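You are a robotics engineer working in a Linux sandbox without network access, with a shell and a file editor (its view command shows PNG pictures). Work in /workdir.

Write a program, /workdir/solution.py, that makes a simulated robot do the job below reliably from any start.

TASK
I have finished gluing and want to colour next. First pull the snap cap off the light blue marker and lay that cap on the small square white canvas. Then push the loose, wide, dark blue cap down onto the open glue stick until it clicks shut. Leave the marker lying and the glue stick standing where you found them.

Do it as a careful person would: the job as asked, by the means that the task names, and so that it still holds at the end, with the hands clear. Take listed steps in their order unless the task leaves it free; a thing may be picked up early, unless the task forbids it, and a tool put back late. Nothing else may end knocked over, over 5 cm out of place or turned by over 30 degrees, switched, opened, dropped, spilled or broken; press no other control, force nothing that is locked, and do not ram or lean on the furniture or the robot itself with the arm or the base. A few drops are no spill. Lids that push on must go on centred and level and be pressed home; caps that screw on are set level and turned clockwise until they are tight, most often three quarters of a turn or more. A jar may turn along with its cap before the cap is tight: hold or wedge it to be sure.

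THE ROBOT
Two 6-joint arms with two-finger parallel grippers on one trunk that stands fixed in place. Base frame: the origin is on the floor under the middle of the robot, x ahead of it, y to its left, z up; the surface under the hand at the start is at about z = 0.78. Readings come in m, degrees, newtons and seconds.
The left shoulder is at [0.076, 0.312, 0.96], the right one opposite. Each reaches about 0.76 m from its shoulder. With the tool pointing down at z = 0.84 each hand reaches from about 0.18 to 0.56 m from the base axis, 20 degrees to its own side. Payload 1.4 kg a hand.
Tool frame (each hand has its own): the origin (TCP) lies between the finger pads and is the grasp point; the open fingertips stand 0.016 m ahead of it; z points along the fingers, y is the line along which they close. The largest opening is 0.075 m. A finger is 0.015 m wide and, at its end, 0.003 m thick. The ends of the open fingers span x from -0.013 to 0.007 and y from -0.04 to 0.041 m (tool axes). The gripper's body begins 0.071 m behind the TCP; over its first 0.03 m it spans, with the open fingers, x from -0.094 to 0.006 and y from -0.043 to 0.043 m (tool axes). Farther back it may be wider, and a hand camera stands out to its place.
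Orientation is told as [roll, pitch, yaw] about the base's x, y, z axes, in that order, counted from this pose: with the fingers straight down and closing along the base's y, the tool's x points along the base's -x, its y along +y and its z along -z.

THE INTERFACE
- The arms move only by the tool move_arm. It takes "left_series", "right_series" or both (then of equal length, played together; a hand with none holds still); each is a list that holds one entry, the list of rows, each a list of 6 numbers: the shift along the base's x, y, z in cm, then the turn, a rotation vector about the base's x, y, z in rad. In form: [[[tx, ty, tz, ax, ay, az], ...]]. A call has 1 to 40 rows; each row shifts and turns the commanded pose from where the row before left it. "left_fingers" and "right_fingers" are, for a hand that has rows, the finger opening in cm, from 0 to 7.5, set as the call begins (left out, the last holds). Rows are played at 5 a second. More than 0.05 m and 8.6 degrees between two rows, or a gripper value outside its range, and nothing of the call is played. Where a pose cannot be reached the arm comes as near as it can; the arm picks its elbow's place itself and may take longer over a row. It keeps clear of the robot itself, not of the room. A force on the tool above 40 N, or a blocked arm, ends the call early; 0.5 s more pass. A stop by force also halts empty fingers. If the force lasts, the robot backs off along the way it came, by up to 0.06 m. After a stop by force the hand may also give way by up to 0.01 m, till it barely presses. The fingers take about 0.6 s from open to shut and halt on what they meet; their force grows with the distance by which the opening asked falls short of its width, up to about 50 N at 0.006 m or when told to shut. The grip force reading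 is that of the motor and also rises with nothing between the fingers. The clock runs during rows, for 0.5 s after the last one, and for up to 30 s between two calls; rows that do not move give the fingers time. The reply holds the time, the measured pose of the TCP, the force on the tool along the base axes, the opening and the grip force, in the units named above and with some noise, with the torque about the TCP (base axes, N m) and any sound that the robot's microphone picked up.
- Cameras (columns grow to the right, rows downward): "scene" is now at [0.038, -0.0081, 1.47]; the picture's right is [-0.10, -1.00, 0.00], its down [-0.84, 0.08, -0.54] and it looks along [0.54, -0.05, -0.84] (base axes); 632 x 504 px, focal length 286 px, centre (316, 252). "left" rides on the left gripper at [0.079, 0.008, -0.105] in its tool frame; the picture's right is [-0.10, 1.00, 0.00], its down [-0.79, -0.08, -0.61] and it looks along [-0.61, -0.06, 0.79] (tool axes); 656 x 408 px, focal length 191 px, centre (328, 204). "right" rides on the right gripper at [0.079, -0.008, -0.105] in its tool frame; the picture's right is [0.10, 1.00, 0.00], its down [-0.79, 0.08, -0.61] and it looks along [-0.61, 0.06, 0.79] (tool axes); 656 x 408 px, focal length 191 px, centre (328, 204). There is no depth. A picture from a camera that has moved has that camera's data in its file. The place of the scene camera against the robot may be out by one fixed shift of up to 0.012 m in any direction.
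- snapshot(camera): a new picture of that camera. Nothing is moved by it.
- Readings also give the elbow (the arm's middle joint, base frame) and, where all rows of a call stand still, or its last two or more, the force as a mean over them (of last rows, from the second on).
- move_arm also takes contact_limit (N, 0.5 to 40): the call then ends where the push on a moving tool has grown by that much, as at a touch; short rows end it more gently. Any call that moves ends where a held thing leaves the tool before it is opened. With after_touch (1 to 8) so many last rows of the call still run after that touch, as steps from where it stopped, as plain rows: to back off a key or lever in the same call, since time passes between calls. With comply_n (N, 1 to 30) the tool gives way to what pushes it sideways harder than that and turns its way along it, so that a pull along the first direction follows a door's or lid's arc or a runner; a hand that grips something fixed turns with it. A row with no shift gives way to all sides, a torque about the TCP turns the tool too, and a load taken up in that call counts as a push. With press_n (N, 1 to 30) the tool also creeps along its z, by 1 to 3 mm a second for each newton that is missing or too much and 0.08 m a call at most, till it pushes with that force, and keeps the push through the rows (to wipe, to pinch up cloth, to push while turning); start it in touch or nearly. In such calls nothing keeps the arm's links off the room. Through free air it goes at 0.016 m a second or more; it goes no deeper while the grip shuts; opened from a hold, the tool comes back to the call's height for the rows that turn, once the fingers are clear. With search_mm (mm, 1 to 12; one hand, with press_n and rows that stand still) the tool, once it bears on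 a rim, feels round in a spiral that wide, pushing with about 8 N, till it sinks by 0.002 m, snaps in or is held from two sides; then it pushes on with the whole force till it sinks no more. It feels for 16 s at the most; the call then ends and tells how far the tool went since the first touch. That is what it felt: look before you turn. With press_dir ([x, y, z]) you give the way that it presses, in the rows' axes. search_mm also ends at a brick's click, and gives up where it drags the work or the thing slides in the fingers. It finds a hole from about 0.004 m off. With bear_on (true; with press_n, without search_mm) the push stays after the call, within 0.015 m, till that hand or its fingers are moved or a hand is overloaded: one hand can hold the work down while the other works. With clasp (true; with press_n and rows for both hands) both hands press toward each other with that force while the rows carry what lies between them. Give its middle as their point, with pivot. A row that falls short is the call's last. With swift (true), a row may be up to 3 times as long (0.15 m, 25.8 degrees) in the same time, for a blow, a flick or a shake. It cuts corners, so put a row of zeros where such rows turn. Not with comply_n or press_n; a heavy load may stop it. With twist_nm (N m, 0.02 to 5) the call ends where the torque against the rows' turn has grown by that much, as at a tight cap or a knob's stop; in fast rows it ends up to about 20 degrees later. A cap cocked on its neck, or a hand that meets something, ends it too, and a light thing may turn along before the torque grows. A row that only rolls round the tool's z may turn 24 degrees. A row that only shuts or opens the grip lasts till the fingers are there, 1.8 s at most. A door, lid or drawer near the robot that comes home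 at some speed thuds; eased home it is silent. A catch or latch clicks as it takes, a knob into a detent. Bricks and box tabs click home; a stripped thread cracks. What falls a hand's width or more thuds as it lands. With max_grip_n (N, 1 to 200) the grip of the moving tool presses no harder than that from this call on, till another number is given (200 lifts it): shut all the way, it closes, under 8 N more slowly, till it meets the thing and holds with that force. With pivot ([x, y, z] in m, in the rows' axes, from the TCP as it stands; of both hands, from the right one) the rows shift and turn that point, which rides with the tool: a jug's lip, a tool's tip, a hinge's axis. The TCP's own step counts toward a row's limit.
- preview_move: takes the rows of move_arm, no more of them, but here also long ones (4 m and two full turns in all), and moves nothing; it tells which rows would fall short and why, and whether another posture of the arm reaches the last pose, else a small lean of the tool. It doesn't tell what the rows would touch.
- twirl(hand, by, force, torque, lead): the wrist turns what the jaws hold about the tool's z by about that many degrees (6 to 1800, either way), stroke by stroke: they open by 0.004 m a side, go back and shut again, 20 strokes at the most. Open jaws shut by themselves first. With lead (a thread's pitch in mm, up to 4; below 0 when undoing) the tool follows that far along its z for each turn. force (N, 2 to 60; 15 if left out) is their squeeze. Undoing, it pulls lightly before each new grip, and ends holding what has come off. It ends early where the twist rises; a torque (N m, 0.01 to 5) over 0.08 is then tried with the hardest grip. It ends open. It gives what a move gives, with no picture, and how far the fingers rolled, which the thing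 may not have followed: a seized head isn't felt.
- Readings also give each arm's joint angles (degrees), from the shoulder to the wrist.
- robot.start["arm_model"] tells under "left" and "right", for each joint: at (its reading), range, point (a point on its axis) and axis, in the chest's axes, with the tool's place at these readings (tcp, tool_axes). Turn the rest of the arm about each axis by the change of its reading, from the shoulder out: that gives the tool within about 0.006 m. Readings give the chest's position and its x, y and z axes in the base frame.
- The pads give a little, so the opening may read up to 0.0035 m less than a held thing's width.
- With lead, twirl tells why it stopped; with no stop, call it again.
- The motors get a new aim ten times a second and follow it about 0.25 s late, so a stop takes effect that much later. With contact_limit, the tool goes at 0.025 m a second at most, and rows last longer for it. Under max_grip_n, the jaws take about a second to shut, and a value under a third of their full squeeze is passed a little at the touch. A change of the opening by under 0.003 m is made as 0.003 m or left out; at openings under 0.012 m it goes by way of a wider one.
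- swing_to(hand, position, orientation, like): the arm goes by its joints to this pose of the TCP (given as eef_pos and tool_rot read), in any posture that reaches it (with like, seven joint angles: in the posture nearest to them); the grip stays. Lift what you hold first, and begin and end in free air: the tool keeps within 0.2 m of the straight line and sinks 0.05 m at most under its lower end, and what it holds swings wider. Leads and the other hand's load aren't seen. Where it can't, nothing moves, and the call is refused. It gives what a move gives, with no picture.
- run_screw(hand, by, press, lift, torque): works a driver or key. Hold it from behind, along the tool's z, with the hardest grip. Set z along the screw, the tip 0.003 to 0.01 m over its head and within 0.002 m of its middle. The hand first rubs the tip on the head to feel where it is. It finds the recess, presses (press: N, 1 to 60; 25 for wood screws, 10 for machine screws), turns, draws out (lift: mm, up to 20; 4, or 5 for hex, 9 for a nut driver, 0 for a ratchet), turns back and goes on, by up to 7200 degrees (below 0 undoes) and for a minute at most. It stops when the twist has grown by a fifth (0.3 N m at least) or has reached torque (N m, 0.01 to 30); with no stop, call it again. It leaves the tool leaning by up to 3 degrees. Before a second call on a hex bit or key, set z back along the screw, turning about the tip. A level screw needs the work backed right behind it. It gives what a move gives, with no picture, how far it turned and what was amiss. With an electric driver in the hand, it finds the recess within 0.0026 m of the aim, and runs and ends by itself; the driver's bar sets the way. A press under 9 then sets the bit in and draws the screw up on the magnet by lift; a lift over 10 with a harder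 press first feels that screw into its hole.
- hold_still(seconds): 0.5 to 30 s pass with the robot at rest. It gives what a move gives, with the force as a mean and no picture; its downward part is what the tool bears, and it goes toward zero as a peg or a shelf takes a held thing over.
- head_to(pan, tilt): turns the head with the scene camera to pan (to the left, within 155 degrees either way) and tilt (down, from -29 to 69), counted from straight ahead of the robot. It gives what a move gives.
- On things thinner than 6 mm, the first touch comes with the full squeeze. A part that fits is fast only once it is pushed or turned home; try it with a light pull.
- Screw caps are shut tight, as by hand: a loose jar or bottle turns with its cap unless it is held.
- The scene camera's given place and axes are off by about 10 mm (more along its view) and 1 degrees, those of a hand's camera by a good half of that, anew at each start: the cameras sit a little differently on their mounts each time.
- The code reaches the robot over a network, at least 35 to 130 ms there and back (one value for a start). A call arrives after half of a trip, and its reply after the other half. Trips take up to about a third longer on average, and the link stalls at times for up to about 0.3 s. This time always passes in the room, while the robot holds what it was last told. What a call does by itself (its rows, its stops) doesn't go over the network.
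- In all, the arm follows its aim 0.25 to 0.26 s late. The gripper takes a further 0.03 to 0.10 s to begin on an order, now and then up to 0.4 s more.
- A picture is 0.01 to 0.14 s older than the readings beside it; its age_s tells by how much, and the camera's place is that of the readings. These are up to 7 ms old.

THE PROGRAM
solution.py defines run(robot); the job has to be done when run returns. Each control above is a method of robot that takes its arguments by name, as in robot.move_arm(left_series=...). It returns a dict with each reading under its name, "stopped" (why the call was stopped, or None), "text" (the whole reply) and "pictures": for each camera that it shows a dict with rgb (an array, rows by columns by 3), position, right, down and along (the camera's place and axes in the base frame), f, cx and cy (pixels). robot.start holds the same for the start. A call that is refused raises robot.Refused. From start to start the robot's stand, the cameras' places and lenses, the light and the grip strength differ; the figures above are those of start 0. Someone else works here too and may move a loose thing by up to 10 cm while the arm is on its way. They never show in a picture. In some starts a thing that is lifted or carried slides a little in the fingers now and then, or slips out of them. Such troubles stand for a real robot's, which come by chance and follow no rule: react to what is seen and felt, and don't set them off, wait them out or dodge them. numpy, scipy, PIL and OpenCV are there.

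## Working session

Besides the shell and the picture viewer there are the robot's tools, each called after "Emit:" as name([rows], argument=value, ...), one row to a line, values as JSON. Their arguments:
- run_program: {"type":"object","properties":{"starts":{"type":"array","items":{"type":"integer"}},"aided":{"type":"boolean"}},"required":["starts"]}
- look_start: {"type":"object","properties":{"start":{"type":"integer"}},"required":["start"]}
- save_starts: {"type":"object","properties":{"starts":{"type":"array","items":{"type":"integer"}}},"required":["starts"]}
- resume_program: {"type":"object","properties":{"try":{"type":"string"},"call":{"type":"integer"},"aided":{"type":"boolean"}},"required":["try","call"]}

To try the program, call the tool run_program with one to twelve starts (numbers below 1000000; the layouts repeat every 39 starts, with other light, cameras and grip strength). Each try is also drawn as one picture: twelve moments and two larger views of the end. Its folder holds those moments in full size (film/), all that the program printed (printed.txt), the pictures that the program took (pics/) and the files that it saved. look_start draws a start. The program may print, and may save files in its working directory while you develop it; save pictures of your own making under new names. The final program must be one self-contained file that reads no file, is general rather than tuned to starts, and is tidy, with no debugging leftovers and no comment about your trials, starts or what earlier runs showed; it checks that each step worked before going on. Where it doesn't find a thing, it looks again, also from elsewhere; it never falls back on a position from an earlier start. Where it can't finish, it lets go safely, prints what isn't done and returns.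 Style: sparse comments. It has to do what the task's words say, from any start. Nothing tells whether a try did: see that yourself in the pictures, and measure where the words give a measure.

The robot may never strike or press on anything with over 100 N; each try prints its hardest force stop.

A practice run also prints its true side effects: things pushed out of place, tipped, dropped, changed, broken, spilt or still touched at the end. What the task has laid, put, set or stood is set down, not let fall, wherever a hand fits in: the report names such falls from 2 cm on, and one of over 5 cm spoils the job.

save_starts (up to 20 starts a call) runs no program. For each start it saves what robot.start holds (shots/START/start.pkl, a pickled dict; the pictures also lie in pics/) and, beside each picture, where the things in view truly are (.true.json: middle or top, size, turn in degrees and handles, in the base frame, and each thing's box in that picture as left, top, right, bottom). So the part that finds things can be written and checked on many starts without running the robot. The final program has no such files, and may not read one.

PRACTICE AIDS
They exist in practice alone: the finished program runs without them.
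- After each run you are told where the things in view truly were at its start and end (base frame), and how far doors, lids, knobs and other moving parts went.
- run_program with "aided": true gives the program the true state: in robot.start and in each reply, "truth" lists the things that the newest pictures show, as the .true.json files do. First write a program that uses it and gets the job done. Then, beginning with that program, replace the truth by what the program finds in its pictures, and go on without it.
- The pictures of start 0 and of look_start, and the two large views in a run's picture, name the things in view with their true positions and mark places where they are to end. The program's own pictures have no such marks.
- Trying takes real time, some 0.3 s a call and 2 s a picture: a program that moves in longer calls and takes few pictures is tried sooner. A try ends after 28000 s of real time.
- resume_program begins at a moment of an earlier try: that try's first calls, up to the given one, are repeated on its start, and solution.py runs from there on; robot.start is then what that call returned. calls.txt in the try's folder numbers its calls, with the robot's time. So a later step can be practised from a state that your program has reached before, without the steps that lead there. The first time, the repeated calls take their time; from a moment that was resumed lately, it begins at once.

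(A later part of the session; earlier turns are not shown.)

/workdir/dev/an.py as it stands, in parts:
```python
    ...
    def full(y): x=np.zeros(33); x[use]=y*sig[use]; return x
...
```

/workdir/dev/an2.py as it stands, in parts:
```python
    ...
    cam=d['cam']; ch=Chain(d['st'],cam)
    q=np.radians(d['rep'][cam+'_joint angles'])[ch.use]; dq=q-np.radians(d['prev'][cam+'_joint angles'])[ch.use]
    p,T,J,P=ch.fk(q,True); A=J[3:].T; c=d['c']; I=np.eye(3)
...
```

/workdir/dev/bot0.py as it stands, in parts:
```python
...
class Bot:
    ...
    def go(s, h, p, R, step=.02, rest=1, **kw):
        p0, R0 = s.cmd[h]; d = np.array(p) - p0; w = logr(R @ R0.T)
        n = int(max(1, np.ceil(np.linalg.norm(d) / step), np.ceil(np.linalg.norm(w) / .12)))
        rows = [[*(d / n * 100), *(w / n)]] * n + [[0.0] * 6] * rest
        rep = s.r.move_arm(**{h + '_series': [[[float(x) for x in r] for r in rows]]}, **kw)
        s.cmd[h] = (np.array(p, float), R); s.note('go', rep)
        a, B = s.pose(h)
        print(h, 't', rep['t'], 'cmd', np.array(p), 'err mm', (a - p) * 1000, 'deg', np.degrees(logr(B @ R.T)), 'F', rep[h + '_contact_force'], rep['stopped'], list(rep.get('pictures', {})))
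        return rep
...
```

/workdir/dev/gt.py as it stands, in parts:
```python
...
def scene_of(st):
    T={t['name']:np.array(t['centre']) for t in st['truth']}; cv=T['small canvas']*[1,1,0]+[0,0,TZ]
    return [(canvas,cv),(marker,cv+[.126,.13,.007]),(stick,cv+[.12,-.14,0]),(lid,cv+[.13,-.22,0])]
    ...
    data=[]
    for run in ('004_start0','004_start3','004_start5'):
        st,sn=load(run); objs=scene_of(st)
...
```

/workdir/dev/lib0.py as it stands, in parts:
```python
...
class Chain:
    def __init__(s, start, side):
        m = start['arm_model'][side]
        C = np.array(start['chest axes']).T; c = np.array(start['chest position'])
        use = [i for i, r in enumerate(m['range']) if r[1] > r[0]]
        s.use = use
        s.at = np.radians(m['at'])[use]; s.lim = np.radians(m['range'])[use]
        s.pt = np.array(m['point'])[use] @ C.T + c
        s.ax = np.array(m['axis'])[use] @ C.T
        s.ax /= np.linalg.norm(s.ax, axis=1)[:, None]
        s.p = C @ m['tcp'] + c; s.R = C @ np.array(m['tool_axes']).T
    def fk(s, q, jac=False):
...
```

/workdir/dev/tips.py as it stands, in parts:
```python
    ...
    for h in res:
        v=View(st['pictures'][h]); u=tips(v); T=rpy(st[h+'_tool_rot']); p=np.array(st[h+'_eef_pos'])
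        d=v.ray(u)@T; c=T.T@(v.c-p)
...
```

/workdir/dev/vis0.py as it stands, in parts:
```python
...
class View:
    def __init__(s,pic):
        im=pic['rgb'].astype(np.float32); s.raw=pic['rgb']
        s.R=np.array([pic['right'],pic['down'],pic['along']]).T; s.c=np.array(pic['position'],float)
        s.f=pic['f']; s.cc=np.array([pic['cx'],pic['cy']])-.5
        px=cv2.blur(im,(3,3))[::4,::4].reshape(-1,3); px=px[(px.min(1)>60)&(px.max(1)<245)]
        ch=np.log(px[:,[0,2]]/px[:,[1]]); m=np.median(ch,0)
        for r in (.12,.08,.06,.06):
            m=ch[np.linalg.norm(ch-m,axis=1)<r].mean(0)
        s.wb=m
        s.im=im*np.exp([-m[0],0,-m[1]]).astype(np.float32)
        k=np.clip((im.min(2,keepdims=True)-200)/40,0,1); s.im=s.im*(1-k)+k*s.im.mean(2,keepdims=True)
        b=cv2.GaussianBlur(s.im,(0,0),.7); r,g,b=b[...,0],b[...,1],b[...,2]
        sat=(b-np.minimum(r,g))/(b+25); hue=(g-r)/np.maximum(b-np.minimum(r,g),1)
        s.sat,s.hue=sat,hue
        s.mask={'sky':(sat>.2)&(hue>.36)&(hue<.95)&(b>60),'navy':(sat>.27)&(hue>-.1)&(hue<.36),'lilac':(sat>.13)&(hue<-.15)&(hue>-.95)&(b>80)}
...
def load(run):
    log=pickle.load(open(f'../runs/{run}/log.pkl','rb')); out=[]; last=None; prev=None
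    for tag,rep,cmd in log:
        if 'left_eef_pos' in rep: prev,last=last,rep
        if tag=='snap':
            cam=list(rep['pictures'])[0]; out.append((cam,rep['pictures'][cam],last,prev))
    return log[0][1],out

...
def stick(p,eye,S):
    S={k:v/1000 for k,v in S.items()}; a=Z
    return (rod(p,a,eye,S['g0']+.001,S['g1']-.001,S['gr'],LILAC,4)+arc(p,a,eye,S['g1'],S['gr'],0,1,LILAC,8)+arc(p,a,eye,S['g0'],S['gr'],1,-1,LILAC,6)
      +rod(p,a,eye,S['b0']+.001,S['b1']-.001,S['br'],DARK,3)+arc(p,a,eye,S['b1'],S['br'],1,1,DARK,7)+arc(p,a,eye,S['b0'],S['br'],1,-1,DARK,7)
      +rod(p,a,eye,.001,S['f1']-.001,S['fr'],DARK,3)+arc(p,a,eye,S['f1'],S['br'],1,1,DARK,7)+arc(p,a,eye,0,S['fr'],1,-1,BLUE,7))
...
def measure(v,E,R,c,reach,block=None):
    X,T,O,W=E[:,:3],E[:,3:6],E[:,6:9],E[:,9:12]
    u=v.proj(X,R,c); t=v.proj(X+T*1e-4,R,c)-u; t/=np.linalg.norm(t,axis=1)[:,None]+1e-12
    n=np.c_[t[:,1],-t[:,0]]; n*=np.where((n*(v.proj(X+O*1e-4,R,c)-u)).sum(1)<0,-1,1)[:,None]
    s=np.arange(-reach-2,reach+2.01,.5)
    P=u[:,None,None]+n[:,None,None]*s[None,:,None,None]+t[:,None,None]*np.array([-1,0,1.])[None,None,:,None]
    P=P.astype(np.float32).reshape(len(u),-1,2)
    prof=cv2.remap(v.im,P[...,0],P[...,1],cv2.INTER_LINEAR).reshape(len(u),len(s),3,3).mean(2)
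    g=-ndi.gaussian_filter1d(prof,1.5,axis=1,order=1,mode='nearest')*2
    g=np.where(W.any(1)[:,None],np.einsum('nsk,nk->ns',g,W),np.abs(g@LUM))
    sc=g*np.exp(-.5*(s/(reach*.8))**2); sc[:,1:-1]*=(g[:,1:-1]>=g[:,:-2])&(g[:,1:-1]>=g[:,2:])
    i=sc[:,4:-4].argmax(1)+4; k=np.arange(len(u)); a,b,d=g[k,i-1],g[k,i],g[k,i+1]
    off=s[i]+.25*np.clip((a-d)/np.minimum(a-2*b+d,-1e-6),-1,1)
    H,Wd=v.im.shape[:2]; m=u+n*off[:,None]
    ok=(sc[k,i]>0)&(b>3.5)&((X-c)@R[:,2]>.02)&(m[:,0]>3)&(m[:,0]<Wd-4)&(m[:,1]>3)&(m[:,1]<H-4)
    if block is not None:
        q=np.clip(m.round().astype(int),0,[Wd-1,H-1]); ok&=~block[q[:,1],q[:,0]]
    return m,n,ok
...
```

```bash
cd /workdir/dev; cat > p1_core.py <<'E'
"""Uncap the marker, lay its cap on the canvas, then cap the glue stick.

The arms' readings are some degrees off, so every hand picture is fitted to the outlines of the
things in view. One filter keeps both the places of the things and the errors of arms and cameras.
"""
from collections import namedtuple

import cv2
import numpy as np
from scipy import ndimage
from scipy.spatial.transform import Rotation

TABLE = 0.78
EYE = np.eye(3)
UP = EYE[2]
DOWN = np.diag([-1.0, 1.0, -1.0])
HANDS = ("left", "right")

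# Sizes, m.
CANVAS_HALF, CANVAS_HIGH = 0.063, 0.016
PEN_RADIUS, PEN_LENGTH, CAP_LENGTH = 0.0071, 0.1465, 0.034
LID_RADIUS, LID_HIGH = 0.0129, 0.0235
STICK_RADIUS, STICK_HIGH, STICK_SHOULDER = 0.0128, 0.0853, 0.068
TIP = np.array([0.006, 0.0017, 0.0155])
FINGER = np.array([[0.006, 0, 0.016], [-0.007, 0, 0.016], [0.006, 0.003, 0.016], [-0.007, 0.003, 0.016],
                   [-0.008, 0, -0.066], [-0.078, 0, -0.066], [-0.008, 0.024, -0.05], [-0.03, 0.034, -0.066],
                   [-0.07, 0.034, -0.066]])

# Colour weights by which the inside of an outline exceeds its outside.
BLUE, LILAC = np.array([-1.0, 0, 1]), np.array([0.3, -1, 0.7])
BRIGHT, DARK, EITHER = np.array([0.4, 0.4, 0.2]), np.array([-0.5, -0.5, 0]), np.zeros(3)

# Round things as sections along their own z: from, to, radius, colour, colours of the lower and upper rim.
SECTIONS = {
    "stick": [(0.0, 0.0102, 0.0125, DARK, BLUE, DARK), (0.0585, 0.0667, STICK_RADIUS, DARK, DARK, DARK),
              (0.0773, STICK_HIGH, 0.009, LILAC, LILAC, LILAC)],
    "lid": [(0.0, LID_HIGH, LID_RADIUS, BLUE, BLUE, BLUE)],
    "marker": [(0.0, PEN_LENGTH, PEN_RADIUS, BLUE, BLUE, BLUE)],
    "barrel": [(0.0, PEN_LENGTH - CAP_LENGTH, PEN_RADIUS, BLUE, BLUE, None)],
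    "cap": [(0.0, CAP_LENGTH, PEN_RADIUS, BLUE, BLUE, BLUE)],
}
COLOUR = {"stick": "lilac", "lid": "navy", "marker": "sky", "barrel": "sky", "cap": "sky"}

Frame = namedtuple("Frame", "p R jac")


class Unfinished(Exception):
    pass


def norm(v):
    return float(np.linalg.norm(v))


def unit(v):
    return v / max(norm(v), 1e-12)


def turn(vector):
    return cv2.Rodrigues(np.asarray(vector, float))[0]


def turn_between(start, end):
    return Rotation.from_matrix(end @ start.T).as_rotvec()


def swing(a, b):
    """The shortest turn from direction a to direction b."""
    axis = np.cross(a, b)
    return turn(unit(axis) * np.arctan2(norm(axis), a @ b))


def skew(v):
    return np.array([[0, -v[2], v[1]], [v[2], 0, -v[0]], [-v[1], v[0], 0]])


def attitude(yaw, lean, roll=0.0):
    """Tool axes with the fingers leaning from straight down toward the heading yaw (degrees)."""
    return Rotation.from_euler("xyz", [roll, -lean, yaw], degrees=True).as_matrix() @ DOWN


def heading(v):
    return float(np.degrees(np.arctan2(v[1], v[0])))


def level(degrees):
    return np.array([np.cos(np.radians(degrees)), np.sin(np.radians(degrees)), 0.0])


def lying(axis):
    axis = level(heading(axis))
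    return np.column_stack([np.cross(UP, axis), UP, axis])


def outline(name, eye):
    """Edge samples of a thing seen from eye (its own frame): point, tangent, outward, colour."""
    rows = []
    if name == "canvas":
        for out in (EYE[0], EYE[1], -EYE[0], -EYE[1]):
            near, along = eye @ out > CANVAS_HALF, np.cross(UP, out)
            middle = out * (CANVAS_HALF + (0.0005 if near else -0.0004)) + UP * CANVAS_HIGH
            rows += [np.r_[middle + along * s, along, out, BRIGHT if near else EITHER]
                     for s in np.linspace(-0.055, 0.055, 14)]
        return np.array(rows)
    toward = unit(eye * [1, 1, 0])
    across = np.cross(UP, toward)
    slim = COLOUR[name] == "sky"
    for low, high, radius, colour, low_rim, high_rim in SECTIONS[name]:
        graze = np.arccos(min(radius / max(norm(eye[:2]), 1e-6), 0.95))
        count = int(np.clip((high - low) / 0.003, 3, 20))
        for angle in (graze, -graze):
            out = np.cos(angle) * toward + np.sin(angle) * across
            rows += [np.r_[out * radius + UP * z, UP, out, colour]
                     for z in np.linspace(low + 0.0015, high - 0.0015, count)]
        for z, sign, rim in ((low, -1, low_rim), (high, 1, high_rim)):
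            if rim is None:
                continue
            face_shows = rim is not DARK and (eye[2] - z) * sign > 0 and (name != "stick" or sign > 0)
            middle, span = (np.pi, np.pi - graze) if face_shows else (0.0, graze)
            for angle in middle + span * (np.linspace(-0.35, 0.35, 4) if slim else np.linspace(-0.8, 0.8, 9)):
                out = np.cos(angle) * toward + np.sin(angle) * across
                rows.append(np.r_[out * radius * (0.9 if slim else 1) + UP * z, np.cross(UP, out), UP * sign, rim])
    return np.array(rows)


class Picture:
    """A white-balanced picture with colour masks."""

    def __init__(self, shot):
        raw = shot["rgb"].astype(np.float32)
        self.frame = Frame(np.array(shot["position"], float),
                           np.array([shot["right"], shot["down"], shot["along"]], float).T, None)
        self.f, self.centre = shot["f"], np.array([shot["cx"], shot["cy"]]) - 0.5
        self.size = np.array(raw.shape[1::-1])
        pixels = cv2.blur(raw, (3, 3))[::4, ::4].reshape(-1, 3)
        pixels = pixels[(pixels.min(1) > 45) & (pixels.max(1) < 248)]
        chroma = np.log(pixels[:, [0, 2]] / pixels[:, [1]])
        cast = np.median(chroma, 0)
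        for width in (0.12, 0.08, 0.06, 0.06):
            near = np.linalg.norm(chroma - cast, axis=1) < width
            cast = chroma[near].mean(0) if near.any() else cast
        rgb = raw * np.exp([-cast[0], 0, -cast[1]]).astype(np.float32)
        clipped = np.clip((raw.min(2, keepdims=True) - 200) / 40, 0, 1)
        self.rgb = rgb * (1 - clipped) + clipped * rgb.mean(2, keepdims=True)
        r, g, b = cv2.split(cv2.GaussianBlur(self.rgb, (0, 0), 0.7))
        excess = b - np.minimum(r, g)
        strength, hue = excess / (b + 25), (g - r) / np.maximum(excess, 1)
        self.masks = {"sky": (strength > 0.2) & (hue > 0.36) & (hue < 0.95) & (b > 50),
                      "navy": (strength > 0.25) & (hue > -0.12) & (hue <= 0.36),
                      "lilac": (strength > 0.13) & (hue < -0.15) & (hue > -0.95) & (b > 70)}
        self.grey = (r + g + b) / 3
        black = (self.grey < 0.42 * np.median(pixels)) & (strength < 0.15)
        self.black = cv2.morphologyEx(black.astype(np.uint8), cv2.MORPH_OPEN, np.ones((4, 4)))
        self.hidden = cv2.dilate(self.black, np.ones((5, 5)))

    def project(self, camera, points):
        local = (points - camera.p) @ camera.R
        return self.centre + self.f * local[..., :2] / np.maximum(local[..., 2:], 1e-3)

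    def on_plane(self, camera, pixels, z):
        flat = (np.asarray(pixels, float) - self.centre) / self.f
        rays = np.concatenate([flat, np.ones_like(flat[..., :1])], -1) @ camera.R.T
        return camera.p + rays * (z - camera.p[2]) / np.minimum(rays[..., 2:], -1e-3)

    def shows(self, pixels):
        inside = ((pixels > 3) & (pixels < self.size - 4)).all(-1)
        at = np.clip(np.round(pixels), 0, self.size - 1).astype(int)
        return inside & (self.hidden[at[..., 1], at[..., 0]] == 0)

    def sample(self, image, pixels):
        pixels = np.clip(pixels, -1e4, 1e4).astype(np.float32)
        return cv2.remap(image, pixels[..., 0], pixels[..., 1], cv2.INTER_LINEAR, borderMode=cv2.BORDER_REPLICATE)

    def edges(self, camera, thing, rows, reach):
        """Seeks each outline sample along its normal: found pixel, normal, in view, found."""
        points = thing.p + rows[:, :3] @ thing.R.T
        at = self.project(camera, points)
        along = self.project(camera, points + 1e-4 * rows[:, 3:6] @ thing.R.T) - at
        along /= np.linalg.norm(along, axis=1, keepdims=True) + 1e-12
        normal = along[:, ::-1] * [1, -1]
        outward = self.project(camera, points + 1e-4 * rows[:, 6:9] @ thing.R.T) - at
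        normal *= np.where((normal * outward).sum(1, keepdims=True) < 0, -1, 1)
        steps = np.arange(-reach - 2, reach + 2.01, 0.5)
        line = at[:, None] + normal[:, None] * steps[:, None]
        profile = sum(self.sample(self.rgb, line + k * along[:, None]) for k in (-1, 0, 1)) / 3
        fall = -2 * ndimage.gaussian_filter1d(profile, 1.5, axis=1, order=1, mode="nearest")
        colour = rows[:, 9:]
        fall = np.where(colour.any(1)[:, None], np.einsum("nsk,nk->ns", fall, colour), np.abs(fall @ BRIGHT))
        score = fall * np.exp(-0.5 * (steps / (0.8 * reach)) ** 2)
        score[:, 1:-1] *= (fall[:, 1:-1] >= fall[:, :-2]) & (fall[:, 1:-1] >= fall[:, 2:])
        row, best = np.arange(len(at)), score[:, 4:-4].argmax(1) + 4
        before, peak, after = (fall[row, best + k] for k in (-1, 0, 1))
        offset = steps[best] + 0.25 * np.clip((before - after) / np.minimum(before - 2 * peak + after, -1e-6), -1, 1)
        found = at + normal * offset[:, None]
        in_view = self.shows(at) & ((points - camera.p) @ camera.R[:, 2] > 0.02)
        return found, normal, in_view, in_view & self.shows(found) & (score[row, best] > 0) & (peak > 3)

    def fingertips(self):
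        """Pixels of the two open fingertips, or None."""
        left, top, zoom = 225, 140, 4
        grey = cv2.resize(self.grey[top:250, left:431], None, fx=zoom, fy=zoom, interpolation=cv2.INTER_CUBIC)
        black = np.percentile(grey[-80:], 10)
        tips = []
        for first in (0, grey.shape[1] // 2):
            half = grey[:, first:first + grey.shape[1] // 2]
            limit = (black + np.percentile(half[:160], 25)) / 2
            for _ in range(2):
                mask = cv2.morphologyEx((half < limit).astype(np.uint8), cv2.MORPH_OPEN, np.ones((5, 5)))
                labels = cv2.connectedComponents(mask)[1]
                foot = labels[-30:][labels[-30:] > 0]
                if not foot.size:
                    return None
                ys, xs = np.nonzero(labels == np.bincount(foot).argmax())
                x, y = xs[ys < ys.min() + 8].mean(), ys.min()
                if y < 20 or np.ptp(xs[ys < y + 12]) > 9 * zoom:
                    return None
                around = half[y - 20:y + 40, max(int(x) - 24, 0):int(x) + 24]
                limit = (np.percentile(around, 8) + np.median(around[:12])) / 2
            tips.append([(x + first + 0.5) / zoom - 0.5 + left, y / zoom - 0.5 + top])
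        return np.array(tips)

    def blobs(self, colour):
        count, labels, stats, _ = cv2.connectedComponentsWithStats(self.masks[colour].astype(np.uint8))
        return [np.argwhere(labels == k)[:, ::-1].astype(float) for k in range(1, count) if stats[k, 4] >= 6]

    def candidates(self, camera, name, near, radius):
        """Poses on the table, within radius of near, at which the picture shows the whole thing."""
        if name == "canvas":
            return self.squares(camera, near, radius)
        low, high, thick = SECTIONS[name][-1][:3]
        found = []
        for blob in self.blobs(COLOUR[name]):
            if COLOUR[name] == "sky":
                points = self.on_plane(camera, blob, max(near[2], TABLE + thick))
                middle = points.mean(0)
                if norm(middle - near) > radius + high:
                    continue
                axis = np.linalg.svd(points - middle, full_matrices=False)[2][0]
                ends = np.percentile((points - middle) @ axis, [0.5, 99.5])
                if not 0.8 * high < ends[1] - ends[0] < 1.2 * high + 0.025:
                    continue
                middle = middle + axis * ends.mean()
                pose = Frame(middle - axis * high / 2, lying(axis), None)
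            else:
                middle = self.on_plane(camera, blob.mean(0), TABLE + (low + high) / 2)
                pose = Frame(np.r_[middle[:2], TABLE], EYE, None)
            ring = [level(a) * thick + UP * z for a in range(0, 360, 30) for z in (low, high)]
            hull = cv2.convexHull(self.project(camera, pose.p + np.array(ring) @ pose.R.T).astype(np.float32))
            ratio = len(blob) / max(cv2.contourArea(hull), 1)
            if 0.4 < ratio < 2.3 and norm((middle - near)[:2]) < radius:
                found.append((abs(np.log(ratio)) + 4 * norm((middle - near)[:2]), pose))
        return [pose for _, pose in sorted(found, key=lambda entry: entry[0])]

    def squares(self, camera, near, radius):
        """Seeks a plain bright square of the canvas's size in a top view of its plane."""
        cell = 0.002
        ticks = np.arange(-radius - 0.11, radius + 0.11, cell)
        grid = np.stack([*np.meshgrid(near[0] + ticks, near[1] + ticks, indexing="ij"),
                         np.full((len(ticks),) * 2, TABLE + CANVAS_HIGH)], -1)
        pixels = self.project(camera, grid)
        valid = self.shows(pixels) & ((grid - camera.p) @ camera.R[:, 2] > 0.02)
        top = np.log(self.sample(self.grey, pixels) + 10)
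        rough = np.minimum(np.abs(top - cv2.GaussianBlur(top, (0, 0), 3)), 0.05)
        u, v = np.meshgrid(*[np.arange(-53, 54) * cell] * 2, indexing="ij")

        def mean(image, where):
            return cv2.filter2D(image.astype(np.float32), -1, (where / where.sum()).astype(np.float32))

        best = (0.03, None)
        for yaw in range(-45, 45, 5):
            c, s, _ = level(yaw)
            a, b = c * u + s * v, c * v - s * u
            inner = np.maximum(np.abs(a), np.abs(b)) < CANVAS_HALF - 0.012
            face, steps = mean(top, inner), []
            for out, along in ((a, b), (-a, b), (b, a), (-b, a)):
                side, beyond = np.abs(along) < CANVAS_HALF - 0.008, out - CANVAS_HALF
                inside, outside = side & (np.abs(beyond + 0.006) < 0.005), side & (np.abs(beyond - 0.006) < 0.005)
                step = np.minimum(mean(top, inside), face) - mean(top, outside)
                steps.append(np.where(mean(valid, inside | outside) > 0.7, step, -1))
            score = np.min(steps, 0) + 0.2 * np.mean(steps, 0) - 4 * mean(rough, inner)
            score[np.linalg.norm(grid[..., :2] - near[:2], axis=2) > radius] = -1
            at = np.unravel_index(score.argmax(), score.shape)
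            if score[at] > best[0]:
                best = (score[at], Frame(np.r_[grid[at][:2], TABLE], turn(UP * np.radians(yaw)), None))
        return [best[1]] if best[1] else []


class Arm:
    """Kinematics and last readings of one arm."""

    def __init__(self, start, name):
        model = start["arm_model"][name]
        axes, chest = np.array(start["chest axes"]).T, np.array(start["chest position"])
        self.name = name
        self.used = [k for k, (low, high) in enumerate(model["range"]) if high > low]
        self.zero, self.limits = np.radians(model["at"])[self.used], np.radians(model["range"])[self.used]
        self.points = np.array(model["point"])[self.used] @ axes.T + chest
        self.axes = np.array([unit(axes @ model["axis"][k]) for k in self.used])
        self.home = chest + axes @ model["tcp"], axes @ np.array(model["tool_axes"]).T
        self.q, self.play = self.zero, np.zeros(6)
        self.read(start)
        self.aim = self.p, self.R
        lens = Picture(start["pictures"][name]).frame
        self.lens = self.R.T @ (lens.p - self.p), self.R.T @ lens.R

    def read(self, reply):
        q = np.radians(reply[self.name + "_joint angles"])[self.used]
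        slack = np.radians([0.16, 0.03, 0.03, 0.04, 0.06, 0.07])
        self.play, self.q = np.clip(self.play - (q - self.q), -slack, slack), q
        self.p = np.array(reply[self.name + "_eef_pos"], float)
        self.R = Rotation.from_euler("xyz", reply[self.name + "_tool_rot"], degrees=True).as_matrix() @ DOWN
        self.width = reply[self.name + "_gripper_width"]
        self.force = np.array(reply[self.name + "_contact_force"], float)
        self.basis = self.error_basis(q)

    def forward(self, q):
        R, t, axes, points = EYE, np.zeros(3), [], []
        for axis, point, angle in zip(self.axes, self.points, q - self.zero):
            axes.append(R @ axis)
            points.append(R @ point + t)
            step = turn(axis * angle)
            t, R = t + R @ (point - step @ point), R @ step
        p = R @ self.home[0] + t
        return p, R @ self.home[1], np.vstack([np.cross(axes, p - np.array(points)).T, np.transpose(axes)])

    def solve(self, p, R, margin=4.0):
        """Joint angles nearest to a pose, and whether they reach it."""
        low, high = self.limits[:, 0] + np.radians(margin), self.limits[:, 1] - np.radians(margin)
        low[2] = max(low[2], np.radians(30))
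        q, weight = np.clip(self.zero, low, high), np.array([1, 1, 1, 0.2, 0.2, 0.2])
        for _ in range(40):
            at, axes, jac = self.forward(q)
            miss, jac = np.r_[p - at, turn_between(axes, R)] * weight, jac * weight[:, None]
            if norm(miss) < 3e-4:
                return q, True
            step = np.linalg.solve(jac.T @ jac + 2e-4 * np.eye(6), jac.T @ miss)
            q = np.clip(q + step * min(1, 0.4 / np.abs(step).max()), low, high)
        return q, False

    def error_basis(self, q):
        """Twist of the tool for each error: joint zeros, shift and turn of the shoulder, slop."""
        p, _, jac = self.forward(q)
        return np.hstack([jac, np.block([[EYE, -skew(p - self.points[0])], [0 * EYE, EYE]]), np.eye(6)])


class World:
    """Iterated Kalman filter over the errors of arms and hand cameras and the poses of the things."""

    ARM = np.r_[np.radians([0.8, 1.2, 1.2, 3, 2, 2.5]), 0.012, 0.006, 0.005, np.radians([0.6, 0.6, 0.3])]
    SLOP = np.r_[[0.0013] * 3, np.radians([0.22] * 3)]
    STANDING = np.array([0.03, 0.03, 1e-4, 0.002, 0.002, 0.15])
    LYING = np.array([0.03, 2e-4, 0.03, 0.002, 0.15, 1e-3])

    def __init__(self, start):
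        self.arms = {hand: Arm(start, hand) for hand in HANDS}
        sizes = [(hand + part, size) for hand in HANDS for part, size in (("", 18), (" lens", 6))]
        self.slots, count = {}, 0
        for name, size in sizes + [(name, 6) for name in ("canvas", *SECTIONS)]:
            self.slots[name], count = slice(count, count + size), count + size
        self.x, self.P = np.zeros(count), np.eye(count)
        self.things = {}
        for hand in HANDS:
            self.reset(hand, np.r_[self.ARM, self.SLOP])
            self.reset(hand + " lens", np.r_[[0.01] * 3, np.radians([0.5] * 3)])

    def reset(self, name, spread):
        slot = self.slots[name]
        self.x[slot], self.P[slot], self.P[:, slot] = 0, 0, 0
        self.P[slot, slot] = np.diag(np.square(spread))

    def loosen(self, name, spread):
        self.P[self.slots[name], self.slots[name]] += np.diag(np.square(spread))

    def read(self, reply):
        for hand, arm in self.arms.items():
            p, R = arm.p, arm.R
            arm.read(reply)
            way = norm(arm.p - p) + 0.15 * norm(turn_between(R, arm.R))
            keep, slop = np.exp(-way / 0.08), slice(self.slots[hand].stop - 6, self.slots[hand].stop)
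            self.x[slop] *= keep
            self.P[slop] *= keep
            self.P[:, slop] *= keep
            self.P[slop, slop] += np.diag(self.SLOP ** 2) * (1 - keep ** 2)

    def put(self, name, p, R, spread=None, hand=None):
        """Sets a thing's pose anew, on the table or riding in a hand."""
        if hand:
            tool = self.tool(hand)
            p, R = tool.R.T @ (p - tool.p), tool.R.T @ R
        if spread is None:
            spread = self.LYING if COLOUR.get(name) == "sky" else self.STANDING
        self.things[name] = (hand, np.array(p, float), R)
        self.reset(name, spread)

    def tool(self, hand):
        arm, jac = self.arms[hand], np.zeros((6, len(self.x)))
        jac[:, self.slots[hand]] = arm.basis
        twist = jac @ self.x + arm.basis[:, :6] @ arm.play
        return Frame(arm.p + twist[:3], turn(twist[3:]) @ arm.R, jac)

    def attached(self, parent, p, R, name):
        slot, axes = self.slots[name], parent.R @ R
        offset, jac = parent.R @ p + axes @ self.x[slot][:3], parent.jac.copy()
        jac[:3] -= skew(offset) @ jac[3:]
        jac[:, slot] += np.kron(np.eye(2), axes)
        return Frame(parent.p + offset, axes @ turn(self.x[slot][3:]), jac)

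    def camera(self, hand):
        return self.attached(self.tool(hand), *self.arms[hand].lens, hand + " lens")

    def thing(self, name):
        hand, p, R = self.things[name]
        parent = self.tool(hand) if hand else Frame(np.zeros(3), EYE, np.zeros((6, len(self.x))))
        return self.attached(parent, p, R, name)

    def middle(self, name):
        pose = self.thing(name)
        return pose.p + pose.R[:, 2] * (0 if name == "canvas" else SECTIONS[name][-1][1] / 2)

    def reading_for(self, hand, p, R):
        """What the arm reads when its tool truly has this pose."""
        arm, errors = self.arms[hand], self.x[self.slots[hand]].copy()
        errors[12:] *= np.exp(-norm(p - self.tool(hand).p) / 0.08)
        read = p, R
        for _ in range(2):
            basis = arm.error_basis(arm.solve(*read, margin=0)[0])
            twist = basis @ errors + basis[:, :6] @ arm.play
            read = p - twist[:3], turn(-twist[3:]) @ R
        return read

    def residuals(self, picture, camera, body, local, pixels, normals):
        """Misfits along the normals of a body's points against pixels, and their derivatives."""
        points = body.p + local @ body.R.T
        seen = (points - camera.p) @ camera.R
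        depth = np.maximum(seen[:, 2:], 0.01)
        slope = np.c_[normals, -(normals * seen[:, :2]).sum(1, keepdims=True) / depth] * picture.f / depth
        slope = slope @ camera.R.T
        jac = (np.c_[slope, np.cross(points - body.p, slope)] @ body.jac
               - np.c_[slope, np.cross(points - camera.p, slope)] @ camera.jac)
        return ((picture.project(camera, points) - pixels) * normals).sum(1), jac

    def pins(self, picture, hand, body, local, pixels):
        return self.residuals(picture, self.camera(hand), body, np.repeat(local, 2, 0), np.repeat(pixels, 2, 0),
                              np.tile(np.eye(2), (len(local), 1)))

    def step(self, prior, terms):
        """One Gauss-Newton step from weighted terms; returns the covariance that they leave."""
        misfit, jac = np.concatenate([t[0] for t in terms]), np.vstack([t[1] for t in terms])
        covariance = np.linalg.solve(np.eye(len(self.x)) + self.P @ jac.T @ jac, self.P)
        self.x = prior + covariance @ jac.T @ (jac @ (self.x - prior) - misfit)
        return (covariance + covariance.T) / 2

    def fit_fingertips(self, hand, picture):
        pixels = picture.fingertips()
        if pixels is None:
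            return False
        half = self.arms[hand].width / 2 + TIP[1]
        local, prior = np.array([[TIP[0], -half, TIP[2]], [TIP[0], half, TIP[2]]]), self.x.copy()
        for _ in range(4):
            misfit, jac = self.pins(picture, hand, self.tool(hand), local, pixels)
            covariance = self.step(prior, [(misfit / 0.4, jac / 0.4)])
        change = (self.x - prior)[self.slots[hand + " lens"]]
        spread = np.sqrt(np.diag(self.P)[self.slots[hand + " lens"]])
        if np.abs(misfit).max() > 1 or (np.abs(change) > 4 * spread).any():
            self.x = prior
            return False
        self.P = covariance
        return True

    def hide_fingers(self, hand, picture):
        camera = self.camera(hand)
        for other, arm in self.arms.items():
            tool = self.tool(other)
            for sign in (-1, 1):
                points = tool.p + ((FINGER + [0, arm.width / 2, 0]) * [1, sign, 1]) @ tool.R.T
                if ((points - camera.p) @ camera.R[:, 2]).min() > 0.01:
                    hull = cv2.convexHull(np.round(picture.project(camera, points)).astype(np.int32))
                    cv2.fillConvexPoly(picture.hidden, hull, 1)
                    cv2.polylines(picture.hidden, [hull], True, 1, 2)

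    def anchors(self, name):
        if name == "canvas":
            return np.array([level(a) * CANVAS_HALF * 2 ** 0.5 + UP * CANVAS_HIGH for a in range(45, 360, 90)])
        low, high = SECTIONS[name][-1][:2]
        return np.outer([low, high] if COLOUR[name] == "sky" else [(low + high) / 2], UP)

    def matched(self, name, pose):
        """Of the poses that look the same, the one nearest to what is known."""
        if name not in self.things:
            return pose
        known = self.thing(name)
        if name == "canvas":
            quarters = round((heading(known.R[:, 0]) - heading(pose.R[:, 0])) / 90)
            return Frame(pose.p, turn(UP * quarters * np.pi / 2) @ pose.R, None)
        if known.R[:, 2] @ pose.R[:, 2] < 0 and COLOUR[name] == "sky":
            return Frame(pose.p + pose.R[:, 2] * SECTIONS[name][0][1], lying(-pose.R[:, 2]), None)
        return pose

    def sightings(self, hand, picture, names):
        """Finds things afresh; one that isn't where it was is set anew."""
        sighted = {}
        for name in names:
            camera, local = self.camera(hand), self.anchors(name)
            for pose in picture.candidates(camera, name, self.middle(name), 0.15)[:1]:
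                pose = self.matched(name, pose)
                pixels = picture.project(camera, pose.p + local @ pose.R.T)
                noise = 2 + (0.006 if len(local) > 1 else 0.003) * picture.f / norm(pose.p - camera.p)
                misfit, jac = self.pins(picture, hand, self.thing(name), local, pixels)
                if misfit @ np.linalg.solve(jac @ self.P @ jac.T + noise ** 2 * np.eye(len(jac)), misfit) > 25:
                    self.put(name, pose.p, pose.R)
                sighted[name] = local, pixels, noise
        return sighted

    def edge_term(self, hand, picture, name, reach):
        camera, body = self.camera(hand), self.thing(name)
        rows = outline(name, body.R.T @ (camera.p - body.p))
        pixels, normals, in_view, found = picture.edges(camera, body, rows, reach)
        misfit, jac = self.residuals(picture, camera, body, rows[found, :3], pixels[found], normals[found])
        weight = 1 / np.sqrt(1 + (misfit / (0.3 * reach)) ** 2) / (0.35 * reach)
        # Blur swells or shrinks a whole outline: that part of the misfit counts less.
        total = max(weight @ weight, 1e-9)
        damp = (1 - 1 / np.sqrt(1 + 0.2 ** 2 * total)) / total
        whiten = (np.eye(len(weight)) - damp * np.outer(weight, weight)) * weight
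        return (whiten @ misfit, whiten @ jac), int((np.abs(misfit) < 1).sum()), int(in_view.sum())

    def blur_of(self, hand, picture, name, covariance):
        """How uncertain a thing's place in the picture is, in pixels."""
        local = self.anchors(name)
        jac = self.pins(picture, hand, self.thing(name), local, np.zeros((len(local), 2)))[1]
        return float(np.sqrt(np.median(np.diag(jac @ covariance @ jac.T))))

    def observe(self, hand, picture, seek=()):
        """Fits a hand picture; returns the things whose outlines it confirms."""
        self.hide_fingers(hand, picture)
        sighted = self.sightings(hand, picture, [name for name in seek if not self.things[name][0]])
        prior, names = self.x.copy(), list(self.things)
        while names:
            self.x, covariance = prior.copy(), self.P
            for _ in range(3):
                terms = [[part / noise for part in self.pins(picture, hand, self.thing(name), local, pixels)]
                         for name, (local, pixels, noise) in sighted.items() if name in names]
                covariance = self.step(prior, terms) if terms else covariance
            tally = {}
            for reach in (10, 8, 6, 5, 4, 3, 2.5, 2, 2, 2):
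                terms = []
                for name in names:
                    if name in tally or name in sighted or self.blur_of(hand, picture, name, covariance) < 7:
                        term, *tally[name] = self.edge_term(hand, picture, name, reach)
                        terms.append(term)
                covariance = self.step(prior, terms) if terms else covariance
            share = {name: fitting / in_view if fitting >= 12 else 0
                     for name, (fitting, in_view) in tally.items() if in_view}
            if not share:
                break
            worst = min(share, key=share.get)
            if share[worst] > 0.55:
                self.P = covariance
                return set(share)
            names = [name for name in names if name != worst and share.get(name, 1) > 0.1]
        self.x = prior
        return set()
E
cat > t_est.py <<'E'
from p1_core import *
import pickle,time,sys
np.set_printoptions(precision=2, suppress=True, linewidth=170)
GT={(d['run'],d['cam'],d['rep']['t']):d for d in pickle.load(open('gt.pkl','rb'))}
for run in ('004_start0','004_start3','004_start5'):
    log=pickle.load(open(f'../runs/{run}/log.pkl','rb')); st=log[0][1]; w=World(st); n={'left':0,'right':0}
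    cv=[np.array(t['centre']) for t in st['truth'] if t['name']=='small canvas'][0]*[1,1,0]+[0,0,TABLE]
    tr=dict(canvas=cv,marker=cv+[.0555,.13,.007],stick=cv+[.12,-.14,0],lid=cv+[.13,-.22,0]); E=[]
    for tag,rep,cmd in log[1:]:
        if 'left_eef_pos' in rep: w.read(rep); last=rep
        if tag!='snap': continue
        cam=list(rep['pictures'])[0]; t0=time.time(); pic=Picture(rep['pictures'][cam])
        if cam=='scene':
            for name in tr:
                c=pic.candidates(pic.frame,name,np.array([.48,.05,TABLE]),.4); p=c[0]
                if name=='marker' and p.R[0,2]<0: p=Frame(p.p+p.R[:,2]*PEN_LENGTH,lying(-p.R[:,2]),None)
                w.put(name,p.p,p.R); print(name,len(c),(p.p-tr[name])*1000,end=' ')
            print(time.time()-t0); continue
        if last[cam+'_eef_pos'][0]<.215: continue
        n[cam]+=1; tip=w.fit_fingertips(cam,pic) if n[cam]<4 else None
        pre=w.camera(cam); ok=w.observe(cam,pic,list(tr) if n[cam]<3 else ['marker','stick','lid']); c=w.camera(cam); g=GT.get((run,cam,last['t']))
        off=w.thing('canvas'); 
        e=np.r_[((c.p-off.p)@off.R-(g['c']-cv))*1000,np.degrees(turn_between(g['R'],off.R.T@c.R))] if g else np.zeros(6)
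        E.append(np.r_[e,(pre.p-c.p)*1000,np.degrees(turn_between(c.R,pre.R))])
        if n[cam]<4 or len(ok)<2: print('  ',cam,tip,sorted(ok),E[-1],round(time.time()-t0,1))
    print(np.sqrt((np.array(E)**2).mean(0)),np.median(np.abs(E),0)*1.48,[((w.thing(k).p-off.p)@off.R-(tr[k]-cv))*1000 for k in tr][1:])
E
python3 t_est.py
```

```text
canvas 1 [16.  0.  0.] marker 1 [17.66  0.42  0.1 ] stick 1 [14.87 -1.44  0.  ] lid 1 [15.41 -1.03  0.  ] 4.331491470336914
   left False ['canvas', 'lid', 'marker', 'stick'] [ -4.26  -5.76   1.11   0.68  -0.64   0.45 -14.8   10.72  19.68  -1.51   3.08   1.05] 0.9
   left False ['lid', 'marker', 'stick'] [-169.44   13.85    0.41    0.     -0.62    6.85    0.2     4.03    0.76    0.93    0.15    0.14] 1.0
   left True ['lid', 'marker', 'stick'] [-156.96    2.89   -1.37   -0.05   -0.45    5.44   -1.22   -1.86   -1.1    -0.5    -0.33    0.51] 0.1
   left None ['stick'] [-154.36   13.25    0.79    0.23   -0.54    5.64   -0.62   -0.29    0.3    -0.25   -0.15   -0.05] 0.1
   left None ['marker'] [-162.63    7.78    3.22    0.6    -0.09    5.04   -0.01    0.46   -1.18    0.02    0.38    0.21] 0.1
   left None ['marker'] [-155.76    6.8     4.14    0.64    0.12    4.96    0.22    0.26   -0.37    0.02    0.05   -0.02] 0.1
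   left None ['stick'] [-151.23   18.29    1.69   -0.04   -0.32    5.12   -0.27    0.16    0.36   -0.05   -0.09    0.01] 0.1
   left None ['marker'] [ 0.    0.    0.    0.    0.    0.   -0.2   0.41  0.64  0.09 -0.05  0.  ] 0.1
   right False ['lid', 'marker', 'stick'] [-124.22   -0.51    0.31   -0.06    0.15    4.97  -11.93    7.16   -8.52    1.86   -0.86   -1.59] 1.1
   right False ['canvas', 'lid', 'marker', 'stick'] [-0.14 -0.61 -0.35  0.04 -0.12  0.15  4.22 -5.38  2.52 -0.04  0.31  0.17] 0.9
   right True ['canvas', 'lid', 'marker', 'stick'] [-0.13 -0.64  0.   -0.03 -0.12  0.15  0.93  0.02  0.06  0.03  0.1  -0.1 ] 0.1
[105.89   6.52   1.29   0.23   0.3    3.62   2.97   2.25   3.32   0.41   0.5    0.31] [4.34 1.01 1.07 0.1  0.31 0.61 0.51 0.45 0.54 0.1  0.07 0.08] [array([1.74, 2.09, 0.36]), array([0.84, 0.5 , 0.62]), array([0.8 , 0.44, 0.82])]
canvas 1 [-24.  -4.   0.] marker 1 [-26.12  -3.95   0.1 ] stick 1 [-23.97  -5.22   0.  ] lid 1 [-22.3   -5.98   0.  ] 4.4882402420043945
   left True ['canvas', 'lid', 'marker', 'stick'] [ -8.69 -15.35  -1.58   1.31  -1.48   1.22   6.36   2.61   0.75  -0.03   3.13   1.56] 0.9
   left True ['canvas', 'lid', 'marker', 'stick'] [ -8.34 -14.26  -2.88   1.34  -1.84   0.9    0.56   0.97   0.17  -0.11   0.13   0.16] 1.0
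   left False ['lid', 'marker', 'stick'] [ -4.06 -10.86  -2.97   0.89  -1.58   0.08  -1.09   0.55   4.5   -0.01   0.     0.14] 0.2
   right True ['lid', 'marker', 'stick'] [-136.07   54.22   -4.91   -0.04   -0.98  -25.42    2.81   -7.71    5.51   -1.24    2.39    0.71] 1.0
   right False ['lid', 'marker', 'stick'] [-135.43   52.4    -4.21    0.04   -1.04  -25.21    0.23    0.59    1.03   -0.24    0.11   -0.32] 1.0
   right False ['marker'] [ 0.    0.    0.    0.    0.    0.   -2.69  0.8   0.47  0.06  0.38 -0.23] 0.1
[78.57 53.77  3.51  0.67  1.03 17.16  1.46  1.79  1.65  0.27  0.64  0.31] [15.13 21.91  4.5   0.45  1.15  2.24  0.86  0.83  1.06  0.15  0.15  0.18] [array([ 28.04, -15.43,   0.14]), array([-92.61, -16.94,  -0.03]), array([-126.28,  -13.48,   -0.05])]
canvas 1 [ 6. 10.  0.] marker 1 [ 6.46 14.43  0.1 ] stick 1 [13.58  9.29  0.  ] lid 1 [17.52  6.13  0.  ] 4.372405290603638
   left True ['lid', 'stick'] [-7.88 -6.48 -4.02 -0.64 -0.42  0.79 -0.26 -1.54 -1.44 -0.99 -0.41 -1.03] 1.0
   left True ['canvas', 'lid', 'marker', 'stick'] [-3.81  0.7  -3.1  -0.32 -0.82  0.18 -0.8  -1.46  0.08 -0.41  0.36  0.07] 1.0
   left False ['canvas', 'lid', 'marker', 'stick'] [-3.48  0.94 -0.38 -0.16 -0.68  0.12  0.14 -0.41 -0.94  0.03 -0.19  0.03] 0.1
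   left None ['canvas'] [ 0.    0.    0.    0.    0.    0.   -0.93 -0.22 -0.11  0.    0.11 -0.07] 0.2
   right True ['canvas', 'lid', 'marker', 'stick'] [ 0.68 -0.99  0.65  0.01 -0.    0.11 -4.36  0.54 -0.85  1.13 -2.36 -1.48] 1.0
   right True ['canvas', 'lid'] [ 0.    0.    0.    0.    0.    0.   -1.67 -0.62  1.   -0.04 -0.6  -0.27] 1.0
   right True ['canvas', 'lid', 'marker', 'stick'] [-0.76  0.05  0.57 -0.14 -0.18  0.01 -2.07 -0.09  0.11  0.36 -0.66 -0.37] 0.1
[2.52 2.75 1.42 0.42 0.45 0.24 0.97 0.58 0.65 0.27 0.4  0.3 ] [1.58 0.81 1.49 0.19 0.45 0.16 0.75 0.51 0.52 0.13 0.13 0.1 ] [array([ 0.77, -0.06,  0.54]), array([ 0.66, -0.25,  1.05]), array([ 0.54, -0.13,  1.33])]
```

```bash
cd /workdir/dev; cat > draw.py <<'E'
import numpy as np, cv2
def overlay(S,w,hand,pic,raw,z=2,box=None):
    o=cv2.resize(raw,None,fx=z,fy=z,interpolation=cv2.INTER_CUBIC); cam=w.camera(hand)
    hid=cv2.resize(pic.hidden,None,fx=z,fy=z,interpolation=cv2.INTER_NEAREST)
    cv2.drawContours(o,cv2.findContours(hid,cv2.RETR_LIST,cv2.CHAIN_APPROX_SIMPLE)[0],-1,(255,255,0),1)
    for n in w.things:
        b=w.thing(n); rows=S.outline(n,b.R.T@(cam.p-b.p)); X=b.p+rows[:,:3]@b.R.T; u=pic.project(cam,X)
        px,nn,iv,ok=pic.edges(cam,b,rows,2); good=ok&(np.abs(((u-px)*nn).sum(1))<1)
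        for x,g,v in zip(u,good,iv):
            if np.abs(x).max()<2000: cv2.circle(o,tuple(np.round((x*z+(z-1)/2)*8).astype(int)),8,(0,255,0) if g else (255,0,0) if v else (120,120,120),-1,cv2.LINE_AA,3)
    if box: o=o[box[1]*z:box[3]*z,box[0]*z:box[2]*z]
    return np.ascontiguousarray(o[::-1,::-1])
def sheet(tiles,cols,path):
    from PIL import Image
    tiles=tiles+[tiles[0]*0]*(-len(tiles)%cols)
    Image.fromarray(np.vstack([np.hstack(tiles[i:i+cols]) for i in range(0,len(tiles),cols)])).save(path)
E
python3 - <<'E'
s=open('t_est.py').read()
s=s.replace("import pickle","import p1_core as S, draw; tiles=[]\nimport pickle").replace("        off=w.thing('canvas'); ","        off=w.thing('canvas')\n        if (run[-1],cam,n[cam]) in (('0','left',1),('0','left',2),('3','left',1),('3','left',2),('3','right',1),('5','left',1)): tiles.append(draw.overlay(S,w,cam,pic,rep['pictures'][cam]['rgb'],2,(160,50,490,260)))")
s+="draw.sheet(tiles,2,'../view/a.png')\n"
open('t_est.py','w').write(s)
E
python3 t_est.py >/dev/null
```

```text
(no output)
```

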